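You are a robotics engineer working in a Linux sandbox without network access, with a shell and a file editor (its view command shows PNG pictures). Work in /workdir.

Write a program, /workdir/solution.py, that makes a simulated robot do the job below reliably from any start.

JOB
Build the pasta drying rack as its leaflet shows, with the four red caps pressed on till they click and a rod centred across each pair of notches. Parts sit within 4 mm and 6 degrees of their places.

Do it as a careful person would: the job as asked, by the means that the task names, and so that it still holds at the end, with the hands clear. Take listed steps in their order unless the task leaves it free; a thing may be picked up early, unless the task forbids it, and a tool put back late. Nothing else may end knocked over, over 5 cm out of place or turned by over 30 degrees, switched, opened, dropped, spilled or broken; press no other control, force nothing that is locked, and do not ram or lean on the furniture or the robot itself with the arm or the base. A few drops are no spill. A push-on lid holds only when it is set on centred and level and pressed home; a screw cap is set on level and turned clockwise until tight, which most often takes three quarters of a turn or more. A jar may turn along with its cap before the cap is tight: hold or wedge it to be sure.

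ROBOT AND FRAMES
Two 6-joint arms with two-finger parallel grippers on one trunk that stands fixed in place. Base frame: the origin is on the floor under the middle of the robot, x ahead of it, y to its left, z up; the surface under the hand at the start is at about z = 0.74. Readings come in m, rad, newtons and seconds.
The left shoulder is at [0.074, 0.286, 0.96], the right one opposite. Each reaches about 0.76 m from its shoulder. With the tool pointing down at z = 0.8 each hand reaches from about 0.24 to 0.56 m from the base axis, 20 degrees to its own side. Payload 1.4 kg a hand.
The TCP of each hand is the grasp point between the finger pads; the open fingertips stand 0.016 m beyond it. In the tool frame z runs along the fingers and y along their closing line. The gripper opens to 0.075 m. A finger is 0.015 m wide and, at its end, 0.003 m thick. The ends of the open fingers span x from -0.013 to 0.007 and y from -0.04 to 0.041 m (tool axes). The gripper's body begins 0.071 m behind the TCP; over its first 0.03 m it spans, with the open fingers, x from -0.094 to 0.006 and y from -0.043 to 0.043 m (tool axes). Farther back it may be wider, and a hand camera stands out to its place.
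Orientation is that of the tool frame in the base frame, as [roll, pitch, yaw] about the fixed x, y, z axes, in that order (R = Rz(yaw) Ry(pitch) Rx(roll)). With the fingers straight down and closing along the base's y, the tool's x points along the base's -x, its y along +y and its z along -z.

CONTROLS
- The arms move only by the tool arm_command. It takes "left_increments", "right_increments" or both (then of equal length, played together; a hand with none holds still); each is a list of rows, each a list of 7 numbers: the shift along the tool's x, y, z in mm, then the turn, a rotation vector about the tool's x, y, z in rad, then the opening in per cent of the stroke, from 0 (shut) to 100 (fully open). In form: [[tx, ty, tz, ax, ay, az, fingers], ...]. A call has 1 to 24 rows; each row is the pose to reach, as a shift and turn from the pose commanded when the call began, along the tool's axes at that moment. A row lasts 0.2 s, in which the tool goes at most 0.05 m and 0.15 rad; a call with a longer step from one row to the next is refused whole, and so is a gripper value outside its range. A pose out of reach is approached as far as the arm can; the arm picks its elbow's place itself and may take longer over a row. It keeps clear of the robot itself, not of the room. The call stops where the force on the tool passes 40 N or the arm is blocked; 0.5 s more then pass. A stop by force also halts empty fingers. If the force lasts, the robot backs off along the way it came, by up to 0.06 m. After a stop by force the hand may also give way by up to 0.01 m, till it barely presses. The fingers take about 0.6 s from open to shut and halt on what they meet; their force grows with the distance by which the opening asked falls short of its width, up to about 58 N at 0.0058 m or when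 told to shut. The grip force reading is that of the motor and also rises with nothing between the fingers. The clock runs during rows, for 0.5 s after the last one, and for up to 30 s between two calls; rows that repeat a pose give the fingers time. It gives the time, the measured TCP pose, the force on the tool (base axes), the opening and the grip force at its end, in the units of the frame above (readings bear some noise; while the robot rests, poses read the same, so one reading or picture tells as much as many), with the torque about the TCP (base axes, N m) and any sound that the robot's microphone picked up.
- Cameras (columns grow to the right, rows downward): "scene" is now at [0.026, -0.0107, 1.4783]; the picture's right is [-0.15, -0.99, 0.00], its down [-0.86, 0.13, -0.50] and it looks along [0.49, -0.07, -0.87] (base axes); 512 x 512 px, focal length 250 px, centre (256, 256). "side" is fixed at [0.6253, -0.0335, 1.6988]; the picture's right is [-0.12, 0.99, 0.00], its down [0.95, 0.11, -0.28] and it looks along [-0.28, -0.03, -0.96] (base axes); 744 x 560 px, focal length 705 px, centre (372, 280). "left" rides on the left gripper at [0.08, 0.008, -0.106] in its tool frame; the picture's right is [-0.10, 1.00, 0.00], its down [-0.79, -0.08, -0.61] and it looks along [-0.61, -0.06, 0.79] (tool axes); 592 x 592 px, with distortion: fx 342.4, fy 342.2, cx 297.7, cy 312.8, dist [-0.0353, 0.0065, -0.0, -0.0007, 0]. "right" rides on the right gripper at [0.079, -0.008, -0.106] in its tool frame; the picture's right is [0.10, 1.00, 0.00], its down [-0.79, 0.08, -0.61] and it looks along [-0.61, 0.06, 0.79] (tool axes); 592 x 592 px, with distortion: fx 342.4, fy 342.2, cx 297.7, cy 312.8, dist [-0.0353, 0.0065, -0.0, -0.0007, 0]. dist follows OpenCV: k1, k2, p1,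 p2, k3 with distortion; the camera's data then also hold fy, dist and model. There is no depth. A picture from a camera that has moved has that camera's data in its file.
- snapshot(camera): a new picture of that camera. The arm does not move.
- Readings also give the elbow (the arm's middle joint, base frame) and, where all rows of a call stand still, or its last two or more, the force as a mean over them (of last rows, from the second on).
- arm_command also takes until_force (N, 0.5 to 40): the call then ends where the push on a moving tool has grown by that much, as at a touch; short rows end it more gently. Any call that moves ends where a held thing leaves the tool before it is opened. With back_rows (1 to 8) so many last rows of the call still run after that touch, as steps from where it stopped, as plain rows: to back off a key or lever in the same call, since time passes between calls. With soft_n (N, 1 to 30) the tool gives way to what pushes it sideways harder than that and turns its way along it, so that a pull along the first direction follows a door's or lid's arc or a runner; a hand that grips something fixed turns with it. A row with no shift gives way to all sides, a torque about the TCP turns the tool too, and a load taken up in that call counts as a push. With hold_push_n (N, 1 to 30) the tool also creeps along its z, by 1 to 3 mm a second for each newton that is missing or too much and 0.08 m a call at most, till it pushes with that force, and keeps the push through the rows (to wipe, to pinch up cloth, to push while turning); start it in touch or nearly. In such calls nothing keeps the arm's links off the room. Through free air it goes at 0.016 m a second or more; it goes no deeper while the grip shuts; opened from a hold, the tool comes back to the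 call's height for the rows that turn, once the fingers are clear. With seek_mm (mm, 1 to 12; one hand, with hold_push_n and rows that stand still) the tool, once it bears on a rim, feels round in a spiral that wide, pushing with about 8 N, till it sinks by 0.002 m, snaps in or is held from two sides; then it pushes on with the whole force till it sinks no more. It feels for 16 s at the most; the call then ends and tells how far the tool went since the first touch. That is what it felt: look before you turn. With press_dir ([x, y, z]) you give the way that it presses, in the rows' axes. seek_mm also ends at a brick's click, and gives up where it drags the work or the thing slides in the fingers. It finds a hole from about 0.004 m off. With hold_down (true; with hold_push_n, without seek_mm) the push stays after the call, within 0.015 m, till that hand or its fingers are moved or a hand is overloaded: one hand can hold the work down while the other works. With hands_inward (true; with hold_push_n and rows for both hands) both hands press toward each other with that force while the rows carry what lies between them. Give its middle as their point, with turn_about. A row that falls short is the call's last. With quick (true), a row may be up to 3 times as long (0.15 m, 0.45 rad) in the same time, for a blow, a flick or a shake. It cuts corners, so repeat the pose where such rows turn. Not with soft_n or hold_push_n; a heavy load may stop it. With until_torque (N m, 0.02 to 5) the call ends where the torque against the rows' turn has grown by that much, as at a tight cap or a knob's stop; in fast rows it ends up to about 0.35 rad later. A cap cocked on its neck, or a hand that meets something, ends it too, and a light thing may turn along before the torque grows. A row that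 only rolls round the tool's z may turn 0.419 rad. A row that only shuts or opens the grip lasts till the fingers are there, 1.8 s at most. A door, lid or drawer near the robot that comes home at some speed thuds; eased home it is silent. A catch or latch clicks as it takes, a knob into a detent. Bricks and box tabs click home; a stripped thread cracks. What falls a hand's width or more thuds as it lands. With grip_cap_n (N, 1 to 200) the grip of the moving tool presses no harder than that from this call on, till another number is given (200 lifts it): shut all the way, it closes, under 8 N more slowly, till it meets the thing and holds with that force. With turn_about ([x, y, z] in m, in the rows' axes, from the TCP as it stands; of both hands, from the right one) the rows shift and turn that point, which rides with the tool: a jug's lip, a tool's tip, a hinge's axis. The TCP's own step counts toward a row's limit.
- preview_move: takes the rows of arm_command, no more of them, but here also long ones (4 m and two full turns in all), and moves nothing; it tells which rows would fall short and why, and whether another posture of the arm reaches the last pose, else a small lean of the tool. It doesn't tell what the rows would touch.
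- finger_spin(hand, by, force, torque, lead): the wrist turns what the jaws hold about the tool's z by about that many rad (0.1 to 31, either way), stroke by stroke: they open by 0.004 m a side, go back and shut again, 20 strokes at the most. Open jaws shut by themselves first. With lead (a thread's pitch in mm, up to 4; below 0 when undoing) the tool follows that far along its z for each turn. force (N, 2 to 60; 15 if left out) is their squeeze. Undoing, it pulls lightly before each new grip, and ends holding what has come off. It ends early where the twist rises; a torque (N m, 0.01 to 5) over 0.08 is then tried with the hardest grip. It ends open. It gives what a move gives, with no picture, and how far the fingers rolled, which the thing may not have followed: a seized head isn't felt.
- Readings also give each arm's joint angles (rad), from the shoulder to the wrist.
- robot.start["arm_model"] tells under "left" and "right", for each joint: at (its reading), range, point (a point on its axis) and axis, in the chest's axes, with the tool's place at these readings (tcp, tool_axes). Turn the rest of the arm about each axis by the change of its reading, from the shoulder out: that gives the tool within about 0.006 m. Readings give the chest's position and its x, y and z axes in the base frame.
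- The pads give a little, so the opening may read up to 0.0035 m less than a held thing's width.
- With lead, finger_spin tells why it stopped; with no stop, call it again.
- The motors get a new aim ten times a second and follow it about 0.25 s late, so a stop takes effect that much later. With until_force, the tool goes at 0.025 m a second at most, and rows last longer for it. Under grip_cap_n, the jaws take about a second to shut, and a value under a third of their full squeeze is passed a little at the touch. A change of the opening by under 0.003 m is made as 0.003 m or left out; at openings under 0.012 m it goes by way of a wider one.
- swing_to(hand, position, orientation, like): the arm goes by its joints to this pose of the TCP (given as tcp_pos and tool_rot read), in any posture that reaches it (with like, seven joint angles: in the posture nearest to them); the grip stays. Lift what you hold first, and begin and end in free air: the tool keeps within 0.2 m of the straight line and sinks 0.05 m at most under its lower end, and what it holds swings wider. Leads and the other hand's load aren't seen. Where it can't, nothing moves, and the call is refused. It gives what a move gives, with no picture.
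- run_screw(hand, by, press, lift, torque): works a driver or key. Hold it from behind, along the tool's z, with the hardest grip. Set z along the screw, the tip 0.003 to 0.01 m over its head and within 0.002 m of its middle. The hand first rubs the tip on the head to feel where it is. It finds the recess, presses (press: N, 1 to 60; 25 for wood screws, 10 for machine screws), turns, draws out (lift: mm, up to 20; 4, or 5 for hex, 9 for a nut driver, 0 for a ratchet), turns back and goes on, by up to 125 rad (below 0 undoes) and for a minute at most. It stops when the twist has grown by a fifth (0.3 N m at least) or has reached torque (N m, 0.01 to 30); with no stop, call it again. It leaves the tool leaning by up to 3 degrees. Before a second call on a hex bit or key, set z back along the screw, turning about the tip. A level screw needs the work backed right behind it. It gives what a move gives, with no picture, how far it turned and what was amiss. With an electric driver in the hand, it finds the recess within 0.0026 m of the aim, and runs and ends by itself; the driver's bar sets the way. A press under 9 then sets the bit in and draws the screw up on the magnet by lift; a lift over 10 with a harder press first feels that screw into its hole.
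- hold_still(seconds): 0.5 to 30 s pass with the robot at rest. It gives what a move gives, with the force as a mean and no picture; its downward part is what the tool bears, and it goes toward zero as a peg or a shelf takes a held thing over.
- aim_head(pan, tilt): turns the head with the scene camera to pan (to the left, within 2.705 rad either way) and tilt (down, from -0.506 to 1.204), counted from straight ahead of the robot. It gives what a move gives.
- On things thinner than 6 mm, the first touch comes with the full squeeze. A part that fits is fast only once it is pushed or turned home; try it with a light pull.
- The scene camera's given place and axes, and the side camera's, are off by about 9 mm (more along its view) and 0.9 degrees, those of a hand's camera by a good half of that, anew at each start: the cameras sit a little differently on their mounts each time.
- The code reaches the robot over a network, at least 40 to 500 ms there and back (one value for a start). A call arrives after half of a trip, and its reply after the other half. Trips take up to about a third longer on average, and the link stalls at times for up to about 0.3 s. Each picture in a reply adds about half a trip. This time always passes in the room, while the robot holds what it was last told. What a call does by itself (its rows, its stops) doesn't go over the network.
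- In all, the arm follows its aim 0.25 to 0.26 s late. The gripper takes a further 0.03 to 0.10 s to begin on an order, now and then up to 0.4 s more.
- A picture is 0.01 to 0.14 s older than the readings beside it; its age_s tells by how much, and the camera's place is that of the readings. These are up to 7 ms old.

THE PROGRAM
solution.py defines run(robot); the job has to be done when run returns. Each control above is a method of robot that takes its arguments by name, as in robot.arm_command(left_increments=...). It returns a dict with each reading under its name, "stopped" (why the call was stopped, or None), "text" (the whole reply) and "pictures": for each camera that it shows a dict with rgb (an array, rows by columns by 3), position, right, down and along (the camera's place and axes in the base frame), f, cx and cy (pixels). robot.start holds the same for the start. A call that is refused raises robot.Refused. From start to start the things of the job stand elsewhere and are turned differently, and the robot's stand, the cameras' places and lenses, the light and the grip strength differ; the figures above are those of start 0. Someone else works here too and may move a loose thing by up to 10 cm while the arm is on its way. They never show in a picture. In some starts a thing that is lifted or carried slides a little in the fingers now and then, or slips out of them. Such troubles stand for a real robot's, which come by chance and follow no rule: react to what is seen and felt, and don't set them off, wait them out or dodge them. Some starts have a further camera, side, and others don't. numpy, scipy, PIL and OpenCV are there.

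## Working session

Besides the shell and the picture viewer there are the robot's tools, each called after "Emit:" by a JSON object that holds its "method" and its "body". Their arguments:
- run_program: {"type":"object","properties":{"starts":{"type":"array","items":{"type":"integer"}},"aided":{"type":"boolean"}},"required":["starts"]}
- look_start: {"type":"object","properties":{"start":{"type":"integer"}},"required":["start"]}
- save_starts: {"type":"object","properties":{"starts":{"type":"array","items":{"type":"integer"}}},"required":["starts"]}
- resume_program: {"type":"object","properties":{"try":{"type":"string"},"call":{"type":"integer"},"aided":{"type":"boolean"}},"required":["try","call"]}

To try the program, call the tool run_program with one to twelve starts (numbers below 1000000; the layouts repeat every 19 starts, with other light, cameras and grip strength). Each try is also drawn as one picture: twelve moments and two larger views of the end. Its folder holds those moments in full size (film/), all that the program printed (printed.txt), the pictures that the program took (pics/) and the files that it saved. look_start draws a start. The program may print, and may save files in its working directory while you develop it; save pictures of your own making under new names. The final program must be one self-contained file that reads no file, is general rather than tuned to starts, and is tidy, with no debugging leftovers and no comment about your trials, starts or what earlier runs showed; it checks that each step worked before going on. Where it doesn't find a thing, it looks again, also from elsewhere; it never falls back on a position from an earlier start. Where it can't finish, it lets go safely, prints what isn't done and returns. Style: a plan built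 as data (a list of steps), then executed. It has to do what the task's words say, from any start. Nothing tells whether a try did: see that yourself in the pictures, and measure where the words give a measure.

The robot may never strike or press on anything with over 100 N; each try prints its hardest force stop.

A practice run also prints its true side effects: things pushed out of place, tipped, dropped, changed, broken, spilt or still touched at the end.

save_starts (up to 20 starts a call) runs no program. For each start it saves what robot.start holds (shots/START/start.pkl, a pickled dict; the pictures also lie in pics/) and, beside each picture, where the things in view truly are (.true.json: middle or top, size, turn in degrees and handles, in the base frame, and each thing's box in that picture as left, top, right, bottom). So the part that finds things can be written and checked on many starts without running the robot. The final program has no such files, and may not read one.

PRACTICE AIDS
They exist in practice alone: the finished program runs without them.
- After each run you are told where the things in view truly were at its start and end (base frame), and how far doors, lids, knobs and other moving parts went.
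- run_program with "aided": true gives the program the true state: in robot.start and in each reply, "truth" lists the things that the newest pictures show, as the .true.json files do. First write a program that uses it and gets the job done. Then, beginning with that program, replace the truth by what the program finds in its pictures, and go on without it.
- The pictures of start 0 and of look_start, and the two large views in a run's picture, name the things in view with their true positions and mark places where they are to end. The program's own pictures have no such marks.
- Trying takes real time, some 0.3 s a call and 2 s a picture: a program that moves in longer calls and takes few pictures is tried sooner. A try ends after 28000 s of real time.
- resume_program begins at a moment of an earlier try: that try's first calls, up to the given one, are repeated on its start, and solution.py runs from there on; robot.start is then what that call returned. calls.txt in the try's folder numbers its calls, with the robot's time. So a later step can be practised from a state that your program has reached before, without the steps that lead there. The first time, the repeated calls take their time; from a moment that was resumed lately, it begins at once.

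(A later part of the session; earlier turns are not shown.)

```bash
cd /workdir; ls; ls src tmp; wc -l src/*.py; cat src/a_geom.py src/b_shapes.py
```

```text
pics
runs
shots
solution.py
src
start0
tmp
src:
a_geom.py
b_shapes.py
c_belief.py
d_view.py
e_world.py
exp_common.py
f_arm.py
g_grasp.py

tmp:
cal1.pkl
cal1.py
cal2.pkl
cal2.py
cal3.py
cal4.py
cal5.pkl
cal5.py
col.py
crop.py
e1.py
e2.py
e3.py
e4.py
e5.py
f1.py
f2.py
fr.py
k1.py
kin.py
lay.py
leaf.png
m.png
m2.png
mont.py
o1.txt
o2.txt
p1.py
reach.py
rect.py
s1.py
scene0.png
side0.png
sides0.png
sides1.png
sides2.png
t.py
v0.py
z.py
  157 src/a_geom.py
  154 src/b_shapes.py
  134 src/c_belief.py
  225 src/d_view.py
  188 src/e_world.py
   69 src/exp_common.py
  213 src/f_arm.py
   75 src/g_grasp.py
 1215 total
"""Builds the pasta drying rack: posts into the base, rails onto the posts, caps onto the pins, rods into the notches.

The hand cameras find the parts. One Kalman filter holds the parts' poses together with the errors of the arms'
readings, so every move is aimed by what was last seen, and every step is checked in a new picture.
"""
import itertools
from collections import namedtuple
from functools import cached_property

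import cv2
import numpy as np
from scipy import ndimage
from scipy.sparse.csgraph import dijkstra
from scipy.spatial import ConvexHull

# ---------------------------------------------------------------- poses

UP = np.array([0.0, 0.0, 1.0])


def unit(v):
    return v / np.maximum(np.linalg.norm(v, axis=-1, keepdims=True), 1e-12)


def skew(v):
    return np.array([[0, -v[2], v[1]], [v[2], 0, -v[0]], [-v[1], v[0], 0]])


def shift(x=0.0, y=0.0, z=0.0):
    pose = np.eye(4)
    pose[:3, 3] = x, y, z
    return pose


def turn(axis, angle):
    """Rotation about the x (0), y (1) or z (2) axis."""
    pose, i, j = np.eye(4), (axis + 1) % 3, (axis + 2) % 3
    pose[i, i] = pose[j, j] = np.cos(angle)
    pose[j, i] = np.sin(angle)
    pose[i, j] = -pose[j, i]
    return pose


def twist(v):
    """The pose with shift v[:3] and rotation vector v[3:]."""
    pose = shift(*v[:3])
    pose[:3, :3] = cv2.Rodrigues(np.array(v[3:], float))[0]
    return pose


def untwist(pose):
    r = pose[:3, :3]
    axis = np.array([r[2, 1] - r[1, 2], r[0, 2] - r[2, 0], r[1, 0] - r[0, 1]]) / 2
    return np.r_[pose[:3, 3], unit(axis) * np.arctan2(np.linalg.norm(axis), (np.trace(r) - 1) / 2)]


def inverse(pose):
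    out = np.eye(4)
    out[:3, :3] = pose[:3, :3].T
    out[:3, 3] = -pose[:3, 3] @ pose[:3, :3]
    return out


def carry(pose, points):
    return np.asarray(points) @ pose[:3, :3].T + pose[:3, 3]


def adjoint(pose):
    """Takes a small motion given in a frame's own axes to the same motion about the world's origin."""
    out = np.zeros((6, 6))
    out[:3, :3] = out[3:, 3:] = pose[:3, :3]
    out[:3, 3:] = skew(pose[:3, 3]) @ pose[:3, :3]
    return out


def from_reading(position, angles):
    return shift(*position) @ turn(2, angles[2]) @ turn(1, angles[1]) @ turn(0, angles[0])


def to_angles(pose):
    return [np.arctan2(pose[2, 1], pose[2, 2]), -np.arcsin(pose[2, 0]), np.arctan2(pose[1, 0], pose[0, 0])]


def heading(v):
    return np.arctan2(v[1], v[0])


def hand_pose(position, yaw, tilt):
    """The tool at a position, facing yaw, its fingers tilted forward from straight down."""
    return shift(*position) @ turn(2, yaw) @ turn(1, np.pi - tilt)


# ---------------------------------------------------------------- arm kinematics

SIDE = {'left': -1, 'right': 1}
JOINT_RANGE = np.array([[-2.58, 3.0], [-1.535, 2.059], [0.035, 3.054], [-1.535, 1.535], [0.035, 3.106],
                        [-2.059, 2.059]])
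SHOULDER_OFFSET, UPPER_ARM, FOREARM, FOREARM_OFFSET, WRIST_DROP = 0.02, 0.264, 0.245, 0.06, 0.074
WRIST_TO_TCP = np.array([0.044, 0.0, 0.1663])


def arm_root(hand):
    return shift(0.06, -0.3 * SIDE[hand], 0.96)


def links(hand, q):
    """The frames after each of the six joints, then the tool's."""
    side = SIDE[hand]
    steps = [turn(2, side * q[0]),
             shift(x=SHOULDER_OFFSET) @ turn(1, q[1]),
             shift(z=UPPER_ARM) @ turn(1, q[2] - np.pi / 2),
             shift(FOREARM, 0, FOREARM_OFFSET) @ turn(1, q[3] - np.pi / 2),
             shift(z=-WRIST_DROP) @ turn(0, side * (np.pi / 2 - q[4])),
             turn(2, -side * q[5]),
             turn(1, np.pi) @ shift(*WRIST_TO_TCP)]
    return list(itertools.accumulate(steps, np.matmul, initial=arm_root(hand)))[1:]


def joint_motions(hand, frames):
    """One column a joint: the motion about the world's origin that a turn of it gives."""
    side = SIDE[hand]
    axes = np.array([sign * frame[:3, k] for frame, k, sign in
                     zip(frames, (2, 1, 1, 1, 0, 2), (side, 1, 1, 1, -side, -side))])
    return np.vstack([np.cross([frame[:3, 3] for frame in frames[:6]], axes).T, axes.T])


def point_motions(hand, q, point):
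    """How a point that rides with the tool moves with each joint."""
    motions = joint_motions(hand, links(hand, q))
    return motions[:3] - skew(point) @ motions[3:]


def joints_for(hand, pose):
    """The joint angles for a tool pose, elbow up, or None beyond reach."""
    side = SIDE[hand]
    wrist = carry(pose, -WRIST_TO_TCP) - arm_root(hand)[:3, 3]
    azimuth = heading(wrist)
    m = turn(2, -azimuth) @ pose @ turn(1, np.pi)
    pitch, lean, roll = np.arctan2(m[0, 2], m[2, 2]), -np.arcsin(np.clip(m[1, 2], -1, 1)), np.arctan2(m[1, 0], m[1, 1])
    out = np.hypot(*wrist[:2]) - SHOULDER_OFFSET + WRIST_DROP * np.sin(pitch)
    up = wrist[2] + WRIST_DROP * np.cos(pitch)
    lower = np.hypot(FOREARM, FOREARM_OFFSET)
    cosine = (out ** 2 + up ** 2 - UPPER_ARM ** 2 - lower ** 2) / (2 * UPPER_ARM * lower)
    if abs(cosine) >= 1:
        return None
    bend = np.arccos(cosine)
    q1 = np.arctan2(out, up) - np.arctan2(lower * np.sin(bend), UPPER_ARM + lower * cosine)
    q2 = bend + np.arctan2(FOREARM_OFFSET, FOREARM)
    return np.array([side * azimuth, q1, q2, pitch - q1 - q2 + np.pi, np.pi / 2 - side * lean, -side * roll])


def joint_room(q):
    """How far the joints are from their limits and the elbow from being stretched out."""
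    if q is None:
        return -1.0
    return min((q - JOINT_RANGE[:, 0]).min(), (JOINT_RANGE[:, 1] - q).min(), (q[2] - 0.5) / 2)


# ---------------------------------------------------------------- shapes

TAN, BROWN, RED, BRIGHT, OTHER = range(5)


class Solid:
    """A convex piece: corners for its outline, face planes for rays and gaps, and points on its skin."""

    def __init__(self, corners, every=1, spacing=0.007):
        self.corners = np.array(corners, float)
        hull = ConvexHull(self.corners[::every])
        self.planes = np.unique(hull.equations.round(6), axis=0)
        skin = []
        for a, b, c in hull.points[hull.simplices]:
            n = int(max(np.linalg.norm(b - a), np.linalg.norm(c - a), np.linalg.norm(c - b)) / spacing) + 1
            u, v = np.nonzero(np.add.outer(np.arange(n + 1), np.arange(n + 1)) <= n)
            skin.append(a + np.outer(u / n, b - a) + np.outer(v / n, c - a))
        skin = np.vstack(skin)
        skin = skin[np.argsort(-np.linalg.norm(skin - skin.mean(0), axis=1))]
        self.skin = skin[np.unique(np.floor(skin / spacing), axis=0, return_index=True)[1]]


class Shape:
    """A thing of one colour, made of convex pieces, with round holes (x, y, z, radius) in its top."""

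    def __init__(self, colour, solids, holes=()):
        self.colour, self.solids, self.holes = colour, solids, holes
        self.planes = np.vstack([solid.planes for solid in solids])
        self.starts = np.cumsum([0] + [len(solid.planes) for solid in solids[:-1]])
        self.skin = np.vstack([solid.skin for solid in solids])


def box(xs, ys, zs, spacing=0.007):
    return Solid(list(itertools.product(xs, ys, zs)), spacing=spacing)


def circle(radius, z=0.0, n=48):
    angles = np.arange(n) * 2 * np.pi / n
    return np.c_[radius * np.cos(angles), radius * np.sin(angles), np.full(n, z)]


def lathe(*profile, centre=(0, 0, 0), spacing=0.007):
    """A turned piece with (radius, z) along its profile."""
    return Solid(np.vstack([circle(radius, z) for radius, z in profile]) + centre, 4, spacing)


def tube(radius, low, high):
    return lathe(*[(radius, z) for z in np.linspace(low, high, 5)])


# The base's origin is the middle of its top, a post's its lower shoulder, a rail's and a cap's the middle of the
# underside, a rod's its middle. Posts, caps and rods have their axis along z, rails and the base their length along y.
TABLE_Z = 0.74
BASE_HEIGHT, HOLE_X, HOLE_Y = 0.028, 0.052, 0.110
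TENON, POST_BODY, PIN = 0.020, 0.150, 0.035
POST_RADIUS, PIN_RADIUS = 0.009, 0.004
RAIL_HEIGHT, NOTCH_FLOOR, NOTCH_PITCH, NOTCH_WIDTH, CHAMFER = 0.022, 0.011, 0.033, 0.0134, 0.0015
NOTCHES = NOTCH_PITCH * (np.arange(6) - 2.5)
CAP_RADIUS, CAP_HEIGHT = 0.011, 0.0206
ROD_RADIUS, ROD_LENGTH = 0.006, 0.19
CORNERS = [(x * HOLE_X, y * HOLE_Y) for x, y in ((1, 1), (1, -1), (-1, 1), (-1, -1))]


def tooth(low, high):
    """The stretch of a rail between two notches, or between a notch and the rail's end."""
    tops = [y if abs(y) > HOLE_Y else y + inward * CHAMFER for y, inward in ((low, 1), (high, -1))]
    section = [(y, z) for y in (low, high) for z in (0.0, RAIL_HEIGHT - CHAMFER)] + [(y, RAIL_HEIGHT) for y in tops]
    return Solid([(x, y, z) for x in (-0.01, 0.01) for y, z in section])


def rail_solids():
    walls = np.r_[-0.122, np.add.outer(NOTCHES, [-NOTCH_WIDTH / 2, NOTCH_WIDTH / 2]).ravel(), 0.122]
    return [box((-0.01, 0.01), (-0.122, 0.122), (0, NOTCH_FLOOR))] + [tooth(*ends) for ends in walls.reshape(-1, 2)]


BASE = Shape(BROWN, [box((-0.07, 0.07), (-0.128, 0.128), (-BASE_HEIGHT, 0), 0.03)],
             [(x, y, 0.0, 0.006) for x, y in CORNERS])
POST = Shape(TAN, [tube(POST_RADIUS, 0, POST_BODY),
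                   lathe((0.003, -TENON), (0.0055, -TENON + 0.005), (0.0055, 0)),
                   lathe((PIN_RADIUS, POST_BODY), (PIN_RADIUS, POST_BODY + PIN - 0.004), (0.002, POST_BODY + PIN))])
RAIL = Shape(BROWN, rail_solids(), [(0.0, y, RAIL_HEIGHT, 0.0044) for y in (-HOLE_Y, HOLE_Y)])
CAP = Shape(RED, [lathe((CAP_RADIUS, 0), (CAP_RADIUS, CAP_HEIGHT - 0.002), (0.0093, CAP_HEIGHT))])
ROD = Shape(TAN, [tube(ROD_RADIUS, -ROD_LENGTH / 2, ROD_LENGTH / 2)])

# A finger in the tool's axes, its inner face at y = 0: (z, x of its far edge, thickness) from the tip back.
FINGER_SECTIONS = [(0.016, -0.005, 0.003), (-0.0105, -0.026, 0.0075), (-0.03, -0.05, 0.0155), (-0.042, -0.094, 0.021),
                   (-0.068, -0.094, 0.026)]
FINGER_TIPS = np.array([[0.0065, -0.039, 0.016], [0.0065, 0.039, 0.016]])
STROKE = 0.075


def finger(side):
    pieces = zip(FINGER_SECTIONS, FINGER_SECTIONS[1:])
    return Shape(OTHER, [Solid([(x, side * y, z) for z, far, thick in ends for x in (far, 0.007) for y in (0, thick)],
                               spacing=0.005 if ends[0][0] > 0 else 0.01) for ends in pieces])


FINGERS = {side: finger(side) for side in (-1, 1)}
PALM = Shape(OTHER, [box((-0.1, 0.007), (-0.043, 0.043), (-0.095, -0.062), 0.012),
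                     lathe((0.031, -0.2), (0.031, -0.095), centre=(-0.044, 0, 0), spacing=0.02)])
CAMERA = Shape(OTHER, [box((0.068, 0.104), (-0.022, 0.022), (-0.132, -0.098), 0.012),
                       box((-0.02, 0.07), (-0.012, 0.012), (-0.122, -0.106), 0.012)])
WRIST = Shape(OTHER, [box((-0.035, 0.09), (-0.035, 0.035), (-0.108, 0.035), 0.025)])
LOWER_ARM = Shape(OTHER, [box((-0.03, FOREARM), (-0.035, 0.035), (0.0, 0.095), 0.03)])
TABLE = Shape(OTHER, [box((0, 1.2), (-1, 1), (0.6, TABLE_Z), 1.0)])
PEDESTAL = Shape(OTHER, [lathe((0.06, -0.25), (0.06, 0.04), spacing=0.1)])


def arm_pieces(hand, q, opening, tool=None):
    """The shapes of a hand and its lower arm, each with its pose."""
    frames = links(hand, q)
    tool = frames[-1] if tool is None else tool
    return [(FINGERS[side], tool @ shift(y=side * opening / 2)) for side in FINGERS] + [
        (PALM, tool), (CAMERA, tool), (WRIST, frames[3]), (LOWER_ARM, frames[2])]


class Scene:
    """Shapes at their poses, to cast rays at and to measure gaps to."""

    def __init__(self, pieces):
        self.pieces = pieces
        self.colours = np.array([shape.colour for shape, _ in pieces] + [OTHER])

    @cached_property
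    def boxes(self):
        skins = [carry(pose, shape.skin) for shape, pose in self.pieces]
        return np.array([skin.min(0) for skin in skins]), np.array([skin.max(0) for skin in skins])

    def hit(self, rays):
        """For each ray from the origin the number of the piece that it meets first (-1 for none), and how far off."""
        first, distance = np.full(len(rays), -1), np.full(len(rays), np.inf)
        for number, (shape, pose) in enumerate(self.pieces):
            planes = (shape.planes @ inverse(pose)).astype(np.float32)
            slope = planes[:, :3] @ rays.T.astype(np.float32) + 1e-12
            reach = -planes[:, 3:] / slope
            enter = np.maximum.reduceat(np.where(slope < 0, reach, -np.inf), shape.starts)
            leave = np.minimum.reduceat(np.where(slope > 0, reach, np.inf), shape.starts)
            enter = np.where((enter < leave) & (enter > 0), enter, np.inf).min(0)
            first, distance = np.where(enter < distance, number, first), np.minimum(enter, distance)
        return first, distance

    def gap(self, points, enough=0.03):
        """The least distance of the points from the pieces, if it is less than enough."""
        lows, highs = self.boxes
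        for k in np.nonzero((lows < points.max(0) + enough).all(1) & (highs > points.min(0) - enough).all(1))[0]:
            reach = max(enough, 0.0)
            near = points[((points > lows[k] - reach) & (points < highs[k] + reach)).all(1)]
            if len(near):
                shape, pose = self.pieces[k]
                planes = shape.planes @ inverse(pose)
                enough = min(enough, np.maximum.reduceat(planes[:, :3] @ near.T + planes[:, 3:], shape.starts).min())
        return enough
```

```bash
cd /workdir; cat src/c_belief.py src/d_view.py
```

```text
# ---------------------------------------------------------------- the estimate

class Belief:
    """A Kalman filter over blocks of unknowns."""

    def __init__(self):
        self.mean, self.cov = np.zeros(0), np.zeros((0, 0))

    def block(self, sigma):
        """Adds unknowns of mean zero and gives their indices."""
        index = len(self.mean) + np.arange(len(sigma))
        self.mean, self.cov = np.pad(self.mean, (0, len(sigma))), np.pad(self.cov, (0, len(sigma)))
        self.cov[index, index] = np.square(sigma)
        return index

    def remake(self, index, source, sigma):
        """Lets a block's error be a linear function of the present errors (rows of source), plus new noise."""
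        cross = source @ self.cov
        self.cov[index, :], self.cov[:, index] = cross, cross.T
        self.cov[np.ix_(index, index)] = cross @ source.T + np.diag(np.square(sigma))

    def fade(self, index, keep, sigma):
        """Keeps a share of what is known of a block, and adds new noise."""
        self.mean[index] *= keep
        self.remake(index, np.eye(len(self.mean))[index] * np.reshape(keep, (-1, 1)), sigma)

    def observe(self, misfit, rounds=3):
        """Takes in measurements: misfit() gives their errors in standard deviations, and the errors' derivatives."""
        prior = self.mean.copy()
        for _ in range(rounds):
            error, slope = misfit()
            cross = self.cov @ slope.T
            gain = np.linalg.solve(slope @ cross + np.eye(len(error)), cross.T).T
            self.mean = prior + gain @ (slope @ (self.mean - prior) - error)
        self.cov -= gain @ cross.T
        self.cov = (self.cov + self.cov.T) / 2

    def tie(self, first, point, second, target, sigma):
        """States that a point of one frame lies at a point of another, within sigma along the other's axes."""
        def misfit():
            (a, slope_a), (b, slope_b) = first.linearised(), second.linearised()
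            at = carry(a, point)
            slope = b[:3, :3].T @ np.c_[np.eye(3), -skew(at)] @ (slope_a - slope_b)
            return (carry(inverse(b), at) - target) / sigma, slope / np.reshape(sigma, (3, 1))
        self.observe(misfit, 2)


class Frame:
    """A pose, known more or less well, relative to a parent frame or to the world."""

    def __init__(self, belief, parent, local, sigma):
        self.belief, self.index = belief, belief.block(np.zeros(6))
        self.put(parent, local, sigma)

    def put(self, parent, local, sigma):
        """Starts afresh from this guess."""
        self.parent, self.anchor = parent, local
        self.belief.fade(self.index, 0.0, sigma)

    def loosen(self, sigma):
        self.belief.fade(self.index, 1.0, sigma)

    def hand_over(self, parent, sigma):
        """Stays where it is, but goes with another parent from now on."""
        pose, slope = self.linearised()
        above, slope_above = parent.linearised() if parent else (np.eye(4), 0.0)
        self.parent, self.anchor = parent, inverse(above) @ pose
        self.belief.mean[self.index] = 0
        self.belief.remake(self.index, adjoint(inverse(pose)) @ (slope - slope_above), sigma)

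    @property
    def local(self):
        return self.anchor @ twist(self.belief.mean[self.index])

    @property
    def pose(self):
        return self.parent.pose @ self.local if self.parent else self.local

    def linearised(self):
        """The pose, and how it moves about the world's origin with each unknown."""
        above, slope = self.parent.linearised() if self.parent else (np.eye(4), np.zeros((6, len(self.belief.mean))))
        pose = above @ self.local
        slope[:, self.index] += adjoint(pose)
        return pose, slope


JOINT_PLAY = np.array([0.0025, 0.0015, 0.0015, 0.0015, 0.0015, 0.0015])
MID_POSTURE = np.array([0.5, 0.4, 1.4, 1.0, 1.57, 0.3])


class Stance:
    """Where a tool truly is at given joint readings. The joints have offsets, scale errors and play."""

    def __init__(self, belief, hand, q, errors=None):
        self.belief, self.hand, self.q = belief, hand, q
        self.errors = errors or (Frame(belief, None, arm_root(hand), [0.004, 0.004, 0.004, 0.015, 0.025, 0.002]),
                                 belief.block(np.full(6, 0.04)), belief.block(np.full(6, 0.015)))
        self.play = belief.block(JOINT_PLAY)

    def move_to(self, q):
        keep = np.exp(-np.abs(q - self.q) / 0.02 - np.abs(q - self.q).max() / 0.3)
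        self.belief.fade(self.play, keep, JOINT_PLAY * np.sqrt(1 - keep ** 2))
        self.q = q

    def true_joints(self, q):
        _, offset, scale = self.errors
        mean = self.belief.mean
        return q + mean[offset] + mean[scale] * (q - MID_POSTURE) + mean[self.play]

    def pose_at(self, q):
        return self.errors[0].pose @ inverse(arm_root(self.hand)) @ links(self.hand, self.true_joints(q))[-1]

    def readings_for(self, pose):
        """The joint readings at which the tool truly has this pose, or None beyond reach."""
        true = joints_for(self.hand, arm_root(self.hand) @ inverse(self.errors[0].pose) @ pose)
        if true is None:
            return None
        return MID_POSTURE + (true - self.true_joints(MID_POSTURE)) / (1 + self.belief.mean[self.errors[2]])

    @property
    def pose(self):
        return self.pose_at(self.q)

    def linearised(self):
        root, offset, scale = self.errors
        pose, slope = root.linearised()
        lean = pose @ inverse(arm_root(self.hand))
        frames = links(self.hand, self.true_joints(self.q))
        motions = adjoint(lean) @ joint_motions(self.hand, frames)
        slope[:, offset] = slope[:, self.play] = motions
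        slope[:, scale] = motions * (self.q - MID_POSTURE)
        return lean @ frames[-1], slope


# ---------------------------------------------------------------- pictures

Outline = namedtuple('Outline', 'points normals channels')
Fit = namedtuple('Fit', 'step information matched share outline')


def ramp(value, low, high):
    return np.clip((value - low) / (high - low), 0, 1)


def sample(image, pixels, how=cv2.INTER_LINEAR):
    """The image at a two-dimensional array of pixel positions."""
    return cv2.remap(image, pixels.astype(np.float32), None, how, borderMode=cv2.BORDER_REPLICATE)


def chroma(rgb):
    logs = np.log(cv2.GaussianBlur(rgb.astype(np.float32), (0, 0), 0.9) + 2)
    return logs[..., 0] - logs[..., 1], logs[..., 1] - logs[..., 2], logs.mean(-1)


def colour_cast(rgb):
    """The chroma of the commonest near-grey in a picture of the table."""
    u, v, light = chroma(rgb)
    lit = light > np.percentile(light, 55)
    counts, us, vs = np.histogram2d(u[lit], v[lit], 50, [(-0.25, 0.25)] * 2)
    i, j = np.unravel_index(ndimage.gaussian_filter(counts, 1.5).argmax(), counts.shape)
    return us[i:i + 2].mean(), vs[j:j + 2].mean()


def camera_pose(picture):
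    u, _, v = np.linalg.svd(np.array([picture['right'], picture['down'], picture['along']]).T)
    pose = shift(*picture['position'])
    pose[:3, :3] = u @ v
    return pose


class View:
    """A hand camera's picture, with maps of the parts' colours, and the stance that it was taken from."""

    def __init__(self, picture, cast, stance, mount, opening):
        self.stance, self.mount, self.opening = stance, mount, opening
        self.rgb = picture['rgb'].astype(np.float32)
        self.size = np.array(self.rgb.shape[1::-1])
        self.focal = np.array([picture['f'], picture.get('fy', picture['f'])])
        self.centre = np.array([picture['cx'], picture['cy']]) - 0.5
        self.dist = picture.get('dist', np.zeros(5))
        u, v, light = chroma(self.rgb)
        u, v = u - cast[0], v - cast[1]
        tan, red = ramp(v - 1.45 * u, -0.16, -0.09), ramp(u - 1.5 * v, 0.15, 0.35)
        wood = ramp(u + v, 0.15, 0.4) * ramp(u, 0.06, 0.14) * (1 - red)
        self.plain = (1 - ramp(np.hypot(u, v), 0.1, 0.2)).astype(np.float32)
        self.maps = np.array([wood * tan, wood * (1 - tan), red, light / 0.7], np.float32)

    @property
    def pose(self):
        return self.stance.pose @ self.mount.local

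    def linearised(self):
        tool, slope = self.stance.linearised()
        pose = tool @ self.mount.local
        slope[:, self.mount.index] += adjoint(pose)
        return pose, slope

    def distort(self, flat):
        x, y = flat[..., 0], flat[..., 1]
        k1, k2, p1, p2, k3 = self.dist
        r = np.minimum(x * x + y * y, 3.0)
        gain = 1 + r * (k1 + r * (k2 + r * k3))
        return np.stack([x * gain + 2 * p1 * x * y + p2 * (r + 2 * x * x),
                         y * gain + p1 * (r + 2 * y * y) + 2 * p2 * x * y], -1)

    def pixels(self, points):
        """Where points, given in the camera's axes, fall in the picture."""
        return self.distort(points[..., :2] / np.maximum(points[..., 2:], 1e-3)) * self.focal + self.centre

    def rays(self, pixels):
        """The directions of pixels, in the camera's axes."""
        flat = seen = (pixels - self.centre) / self.focal
        for _ in range(5):
            flat = flat + seen - self.distort(flat)
        return unit(np.c_[flat, np.ones(len(flat))])

    def inside(self, pixels, border=4):
        return ((pixels >= border) & (pixels < self.size - border - 1)).all(-1)

    def pixel_motions(self, relative, points):
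        """The pixels of a thing's points, and how they move with a small motion of the thing in its own axes."""
        pixels = self.pixels(carry(relative, points))
        moved = [self.pixels(carry(relative @ twist(step), points)) for step in np.eye(6) * 1e-5]
        return pixels, (np.stack(moved, -1) - pixels[..., None]) / 1e-5

    def fingertips(self):
        """The pixels of the two open fingers' tips, in a picture whose background is light throughout."""
        light, tips = self.maps[BRIGHT], []
        tool = inverse(self.mount.local)
        for tip in FINGER_TIPS:
            x, y = self.pixels(carry(tool, tip)).astype(int)
            patch = np.exp(0.7 * light[y - 45:y + 70, x - 70:x + 70])
            dark = patch < (np.percentile(patch, 3) + np.percentile(patch, 50)) / 2
            labels = ndimage.label(dark)[0]
            rows, columns = np.nonzero(labels == np.bincount(labels[dark]).argmax())
            tips.append([x - 70 + columns[rows < rows.min() + 3].mean(), y - 45 + rows.min() - 1.0])
        return np.array(tips)

    def holes(self):
        """The middles of the dark ellipses in brown wood."""
        red = cv2.GaussianBlur(self.rgb[..., 0], (0, 0), 0.7)
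        around = cv2.morphologyEx(red, cv2.MORPH_CLOSE, cv2.getStructuringElement(cv2.MORPH_ELLIPSE, (31, 31)))
        labels, found, ring = ndimage.label(red < 0.55 * around)[0], [], circle(1, n=24)[:, :2]
        for number, window in enumerate(ndimage.find_objects(labels), 1):
            rows, columns = np.nonzero(ndimage.binary_fill_holes(labels[window] == number))
            if not 10 < len(rows) < 900:
                continue
            spots = np.c_[columns + window[1].start, rows + window[0].start]
            spread, axes = np.linalg.eigh(np.cov(spots.T) + np.eye(2) / 12)
            radii, middle = 2 * np.sqrt(spread), spots.mean(0)
            wood = middle + ring * (1.15 * radii + 2) @ axes.T
            if (len(rows) > 0.85 * np.pi * radii.prod() and radii[1] < 3.5 * radii[0] and self.inside(wood, 0).all()
                    and np.mean(sample(self.maps[BROWN], wood[None]) > 0.3) > 0.85):
                normals = unit(ring / radii @ axes.T)
                rim = middle + ring * radii @ axes.T
                rim += normals * self.edges(rim, normals)[0][:, None]
                found.append(cv2.fitEllipse(rim.astype(np.float32))[0])
        return np.array(found).reshape(-1, 2)

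    def edges(self, pixels, normals):
        """Along each normal, the offset of the nearest clear change of colour, and its steepness."""
        steps, across = np.arange(-4, 4.1, 0.5), normals[:, ::-1] * [1, -1]
        line = pixels[:, None] + normals[:, None] * steps[:, None]
        profile = sum(sample(self.rgb, line + k * across[:, None], cv2.INTER_CUBIC) for k in (-1, 0, 1)) / 3
        steep, steps = np.linalg.norm(profile[:, 2:] - profile[:, :-2], axis=2), steps[2:-2]
        before, here, after = steep[:, :-2], steep[:, 1:-1], steep[:, 2:]
        peaks = here * ((here >= before) & (here > after))
        best = np.arange(len(pixels)), (peaks * np.exp(-steps ** 2 / 8)).argmax(1)
        curve = np.maximum(2 * here[best] - before[best] - after[best], 1e-6)
        return steps[best[1]] + np.clip(0.25 * (after[best] - before[best]) / curve, -0.25, 0.25), peaks[best]

    def contrast(self, pixels, outline, reach):
        """How much more of the expected colour lies just inside an outline than just outside it."""
        def look(at):
            x, y = np.moveaxis(np.clip(np.rint(at).astype(int), 0, self.size - 1), -1, 0)
            return self.maps[outline.channels, y, x]
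        return np.clip(look(pixels - reach * outline.normals) - look(pixels + reach * outline.normals), -1, 1)

    def parts_colours(self, pixels, outline):
        """Whether the colour changes across an outline as it should. Brown wood may be black in the shade."""
        shade = -self.contrast(pixels, outline._replace(channels=BRIGHT), 2) * (outline.channels == BROWN)
        return (self.contrast(pixels, outline, 2) > 0.2) | (shade > 0.6)

    def outline(self, shape, relative, others):
        """Points on the edges of a shape that should show clearly among other pieces, all in the camera's axes."""
        loops = [(circle(r, z) + [x, y, 0], BRIGHT) for x, y, z, r in shape.holes]
        loops += [(solid.corners, shape.colour) for solid in shape.solids]
        points, normals, channels = [np.zeros((0, 3))], [np.zeros((0, 2))], []
        for corners, channel in loops:
            corners = corners[carry(relative, corners)[:, 2] > 0.02]
            if len(corners) < 3:
                continue
            seen = carry(relative, corners)
            flat = seen[:, :2] / seen[:, 2:]
            ring = cv2.convexHull(flat.astype(np.float32), returnPoints=False).ravel()
            ring = np.r_[ring, ring[0]]
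            lengths = np.linalg.norm(np.diff(flat[ring], axis=0), axis=1) * self.focal[0]
            marks = np.r_[0, np.cumsum(np.minimum(np.minimum(lengths / 2, 4 + lengths / 10), 60))]
            at = np.arange(0.5, marks[-1] - 0.01)
            here, ahead = (np.stack([np.interp(at + d, marks, c) for c in corners[ring].T], 1) for d in (0, 0.01))
            along = self.pixels(carry(relative, ahead)) - self.pixels(carry(relative, here))
            points.append(here)
            normals.append(unit(along[:, ::-1] * [1, -1]) * (-1 if channel == BRIGHT else 1))
            channels += [channel] * len(at)
        points, normals, channels = np.vstack(points), np.vstack(normals), np.array(channels, int)
        pixels = self.pixels(carry(relative, points))
        keep = self.inside(pixels)
        if not keep.any():
            return Outline(points[keep], normals[keep], channels[keep])
        points, normals, channels, pixels = points[keep], normals[keep], channels[keep], pixels[keep]
        scene, distance = Scene([(shape, relative)] + others), np.linalg.norm(carry(relative, points), axis=1)
        within, _ = scene.hit(self.rays(pixels - 2 * normals))
        beyond, depth = scene.hit(self.rays(pixels + 3 * normals))
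        free = (scene.colours[beyond] != shape.colour) & (depth > distance - 0.012)
        keep = (within == 0) & np.where(channels == BRIGHT, beyond == 0, free)
        return Outline(points[keep], normals[keep], channels[keep])

    def fit(self, shape, relative, spread, others):
        """Fits a shape to the picture. Its pose may differ from relative by spread @ step, for a step of about unit
        size. Gives None where too little of it is in sight."""
        outline = self.outline(shape, relative, others)
        if len(outline.points) < 12:
            return None
        step = self.rough_step(relative, spread, outline)
        for _ in range(2):
            outline = self.outline(shape, relative @ twist(spread @ step), others)
            if len(outline.points) < 12:
                return None
            pixels, motions = self.pixel_motions(relative @ twist(spread @ step), outline.points)
            offsets, steepness = self.edges(pixels, outline.normals)
            clear = (steepness > 2.5) & self.parts_colours(pixels + outline.normals * offsets[:, None], outline)
            slope = np.einsum('ni,nij->nj', outline.normals, motions) @ spread
            swell = 0.3 * np.c_[outline.channels == BRIGHT, outline.channels != BRIGHT]
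            offsets, slope = offsets + slope @ step, np.c_[slope, swell]
            unknown, noise = np.r_[step, 0, 0], 0.2 * np.sqrt(max(1, clear.sum() / 15))
            for width in (3.0, 2.0, 1.5, 1.2, 1.2):
                weight = clear * np.maximum(1 - ((offsets - slope @ unknown) / width) ** 2, 0) ** 2 / noise ** 2
                normal = slope.T * weight @ slope + np.eye(8)
                unknown = np.linalg.solve(normal, slope.T * weight @ offsets)
            step = unknown[:6]
        matched = clear & (np.abs(offsets - slope @ unknown) < 0.8)
        return Fit(step, np.linalg.inv(np.linalg.inv(normal)[:6, :6]), matched.sum(), matched.mean(), outline)

    def rough_step(self, relative, spread, outline):
        """The step at which an outline best parts the shape's colour from its surroundings, by a narrowing search."""
        outline = Outline(*(field[::len(field) // 120 + 1] for field in outline))
        pixels, motions = self.pixel_motions(relative, outline.points)
        motions = motions @ spread
        doubt = np.percentile(np.linalg.norm(np.einsum('ni,nij->nj', outline.normals, motions), axis=1), 90)
        best, width, random = np.zeros((1, 6)), 1.6, np.random.default_rng(0)
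        while width * doubt > 0.7:
            steps = np.vstack([best, best[random.integers(len(best), size=900)] + width * random.normal(size=(900, 6))])
            moved = pixels + np.einsum('nij,hj->hni', motions, steps, optimize=True)
            reach = np.clip(0.4 * width * doubt, 1.5, 5)
            score = self.contrast(moved, outline, reach).mean(1) - 0.004 * (steps ** 2).sum(1)
            best, width = steps[np.argsort(-score)[:12]], width * 0.55
        return best[0]
```

```bash
cd /workdir; cat src/e_world.py
```

```text
# ---------------------------------------------------------------- the parts and where they are

class Trouble(Exception):
    """A step did not work out."""


class Part(Frame):
    """A part of the rack. Its seat is the place in the rack that it has been put in, if any."""

    def __init__(self, belief, kind, local, sigma):
        super().__init__(belief, None, local, sigma)
        self.kind, self.shape, self.seat = kind, kind.shape, None


# How a kind of part lies about: its pose at x = y = yaw = 0, how far that may be off, and its footprint from above
# (the heights to look at, half its length along x and y, and the width of the free border round it).
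Kind = namedtuple('Kind', 'name count shape rest sigma heights half border')
BASES = Kind('base', 1, BASE, shift(z=TABLE_Z + BASE_HEIGHT), [0.006, 0.006, 2e-4, 0.001, 0.001, 0.04],
             [TABLE_Z + BASE_HEIGHT], (0.07, 0.128), 0.02)
POSTS = Kind('post', 4, POST, shift(z=TABLE_Z + 0.006 + TENON), [0.004, 0.004, 0.001, 0.015, 0.015, 1e-4],
             TABLE_Z + np.linspace(0.05, 0.16, 5), (0.007, 0.007), 0.014)
RODS = Kind('rod', 6, ROD, shift(z=TABLE_Z + 0.018) @ turn(1, np.pi / 2), [5e-4, 0.003, 0.006, 0.025, 0.002, 1e-4],
            [TABLE_Z + 0.018], (0.095, 0.005), 0.012)
RAILS = Kind('rail', 2, RAIL, shift(z=TABLE_Z), [0.004, 0.006, 2e-4, 0.001, 0.002, 0.025],
             [TABLE_Z + 0.008], (0.009, 0.122), 0.024)
CAPS = Kind('cap', 4, CAP, shift(z=TABLE_Z), [0.004, 0.004, 2e-4, 0.002, 0.002, 1e-4],
            [TABLE_Z + 0.009], (0.008, 0.008), 0.016)

CELL = 0.002
GRID = np.stack(np.meshgrid(np.arange(0.1, 0.8, CELL), np.arange(-0.56, 0.56, CELL), indexing='ij'), -1)


def footprint(kind, yaw):
    """A filter that answers with 1 to a part of this kind with nothing of its colour round it."""
    reach = int((np.hypot(*kind.half) + kind.border) / CELL) + 1
    spots = np.stack(np.meshgrid(*[np.arange(-reach, reach + 1) * CELL] * 2, indexing='ij'), -1)
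    outside = (np.abs(spots @ turn(2, yaw)[:2, :2]) - kind.half).max(-1)
    inner, border = outside < 0, (outside > kind.border / 3) & (outside < kind.border)
    return (inner / inner.sum() - border / border.sum()).astype(np.float32)


class World:
    """The parts found so far, the other things to keep clear of, and the ways to keep track of them."""

    def __init__(self):
        self.belief, self.parts, self.arms = Belief(), [], {}
        self.fixtures = [(TABLE, np.eye(4))] + [(PEDESTAL, arm_root(hand)) for hand in SIDE]

    def all(self, kind):
        return [part for part in self.parts if part.kind is kind]

    @property
    def base(self):
        return self.all(BASES)[0]

    def pieces(self, without=()):
        return [(part.shape, part.pose) for part in self.parts if part not in without] + self.fixtures

    def surroundings(self, view, without=()):
        """All that may hide something in a view, in the camera's axes."""
        pieces = self.pieces(without)
        for arm in self.arms.values():
            stance, opening = (view.stance, view.opening) if arm.hand == view.stance.hand else (arm.stance, arm.opening)
            own = arm_pieces(arm.hand, stance.true_joints(stance.q), opening, stance.pose)
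            pieces += [piece for piece in own if piece[0] is not CAMERA or stance is not view.stance]
        to_camera = inverse(view.pose)
        return [(shape, to_camera @ pose) for shape, pose in pieces]

    def try_fit(self, view, part, slack=0.0):
        """Fits a part in a view, as if it might have shifted by slack. Also gives how the unknowns follow the fit."""
        (camera, camera_slope), (pose, slope) = view.linearised(), part.linearised()
        slope = adjoint(inverse(pose)) @ (slope - camera_slope)
        cross = self.belief.cov @ slope.T
        spread = np.linalg.cholesky(slope @ cross + np.diag(np.square(slack) + np.repeat([1e-4, 1e-3], 3) ** 2))
        fit = view.fit(part.shape, inverse(camera) @ pose, spread, self.surroundings(view, [part]))
        return fit, np.linalg.solve(spread, cross.T).T

    def track(self, view, part, slack=None):
        """Updates the estimate from how a part shows in a view. With slack, the part may have shifted by that much.
        Tells whether it is there, or None where the view can't tell."""
        fit, gain = self.try_fit(view, part)
        if slack is not None:
            wide, _ = self.try_fit(view, part, slack)
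            if wide and wide.share > 0.5 and (not fit or wide.matched > fit.matched + 4
                                              and wide.share > fit.share + 0.03):
                part.loosen(slack)
                fit, gain = self.try_fit(view, part)
        if not fit:
            return None
        if fit.share < 0.5 or fit.step @ fit.step > 40:
            return False
        self.belief.mean += gain @ fit.step
        self.belief.cov -= gain @ (np.eye(6) - np.linalg.inv(fit.information)) @ gain.T
        return True

    # ------------------------------------------------------------ finding the parts

    def take_fingertips(self, view):
        """Corrects a camera's place on its hand by where the fingertips show."""
        seen = view.fingertips()

        def misfit():
            relative = inverse(view.mount.local)
            pixels, motions = view.pixel_motions(relative, FINGER_TIPS)
            slope = np.zeros((4, len(self.belief.mean)))
            slope[:, view.mount.index] = -motions.reshape(4, 6) @ adjoint(view.mount.local)
            return (pixels - seen).ravel() / 0.6, slope / 0.6
        self.belief.observe(misfit)

    @staticmethod
    def base_holes(view):
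        """The pixels of the base's four holes in the order of CORNERS, and the base's pose, or None."""
        pixels, camera = view.holes(), view.pose
        rays = view.rays(pixels) @ camera[:3, :3].T
        spots = (camera[:3, 3] + rays * ((BASES.rest[2, 3] - camera[2, 3]) / rays[:, 2:]))[:, :2] @ [1, 1j]
        model, options = np.array(CORNERS) @ [1, 1j], []
        for first, second in itertools.permutations(range(len(spots)), 2):
            scale = (spots[first] - spots[second]) / (model[0] - model[1])
            order = np.abs(spots[first] + scale * (model - model[0])[:, None] - spots).argmin(1)
            four = spots[order]
            scale = np.vdot(model, four) / np.vdot(model, model)
            error = np.abs(four.mean() + scale * model - four).max()
            if error < 0.018 and 0.7 < abs(scale) < 1.4 and scale.real > 0:
                mix = np.random.default_rng(0).dirichlet(np.ones(4), 100)
                if sample(view.maps[BROWN], (mix @ pixels[order])[None]).mean() > 0.65:
                    pose = shift(four.mean().real, four.mean().imag) @ turn(2, np.angle(scale)) @ BASES.rest
                    options.append((error, pixels[order], pose))
        return min(options, key=lambda option: option[0])[1:] if options else None

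    def calibrate(self, sightings):
        """Finds the base and the arms' errors together, from views with the pixels of the base's holes."""
        points, trust = np.c_[CORNERS, np.zeros(4)], iter([1e3, 1e3, 20, 5, 2, 1, 1, 1])

        def misfit():
            errors, slopes, (pose, slope) = [], [], self.base.linearised()
            for view, seen in sightings:
                camera, camera_slope = view.linearised()
                pixels, motions = view.pixel_motions(inverse(camera) @ pose, points)
                errors.append((pixels - seen).ravel())
                slopes.append(motions.reshape(8, 6) @ adjoint(inverse(pose)) @ (slope - camera_slope))
            errors = np.concatenate(errors)
            noise = 0.25 * np.hypot(1, errors / next(trust))
            return errors / noise, np.vstack(slopes) / noise[:, None]
        self.belief.observe(misfit, 7)
        return np.mean(np.abs(misfit()[0]) < 2.5) > 0.9

    def add_stand(self):
        """Notes the block that the posts stand in."""
        feet = np.array([post.pose[:3, 3] for post in self.all(POSTS) if not post.seat])
        row = np.linalg.svd(feet - feet.mean(0))[2][0]
        along = (feet - feet.mean(0)) @ row
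        block = box((along.min() - 0.03, along.max() + 0.03), (-0.022, 0.022), (TABLE_Z - POSTS.rest[2, 3], 0), 0.1)
        self.fixtures.append((Shape(OTHER, [block]), shift(*feet.mean(0)) @ turn(2, heading(row))))

    def from_above(self, views, image_of, heights, without=()):
        """For each cell of the table, the mean of an image over the views in which no known thing hides that cell."""
        total, weight = np.zeros((2,) + GRID.shape[:2], np.float32)
        for view in views:
            coarse = np.stack(np.meshgrid(*[np.arange(2, n, 5) for n in view.size]), -1)
            scene = Scene([piece for piece in self.surroundings(view, without) if piece[0].colour != OTHER
                           or any(piece[0] is shape for shape in (PALM, WRIST, LOWER_ARM, *FINGERS.values()))])
            free = scene.hit(view.rays(coarse.reshape(-1, 2)))[0] < 0
            free = cv2.erode(free.reshape(coarse.shape[:2]).astype(np.float32), np.ones((2, 2)))
            for z in heights:
                seen = carry(inverse(view.pose), np.dstack([GRID, np.full(GRID.shape[:2], z)]))
                pixels = view.pixels(seen)
                share = sample(free, (pixels - 2) / 5) * view.inside(pixels) / (seen ** 2).sum(-1)
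                total += share * sample(image_of(view), pixels)
                weight += share
        return total / (weight + 0.5 * len(heights))

    def candidates(self, views, kind, without=()):
        """Poses at which the views show something like a part of this kind, with scores, the best first."""
        seen = self.from_above(views, lambda view: view.maps[kind.shape.colour], kind.heights, without)
        yaws = np.radians(np.arange(-88, 91, 2)) if kind.half[0] != kind.half[1] else [0.0]
        best, best_yaw = np.full((2,) + seen.shape, -1.0)
        for yaw in yaws:
            score = cv2.filter2D(seen, -1, footprint(kind, yaw), borderType=cv2.BORDER_CONSTANT)
            best, best_yaw = np.maximum(best, score), np.where(score > best, yaw, best_yaw)
        found = []
        while best.max() > 0.3 and len(found) < kind.count + 4:
            cell = np.unravel_index(best.argmax(), best.shape)
            found.append((best[cell], shift(*GRID[cell]) @ turn(2, best_yaw[cell]) @ kind.rest))
            offsets = np.abs((GRID - GRID[cell]) @ turn(2, best_yaw[cell])[:2, :2])
            best[(offsets < np.multiply(kind.half, 1.5) + 0.01).all(-1)] = -1
        return found
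```

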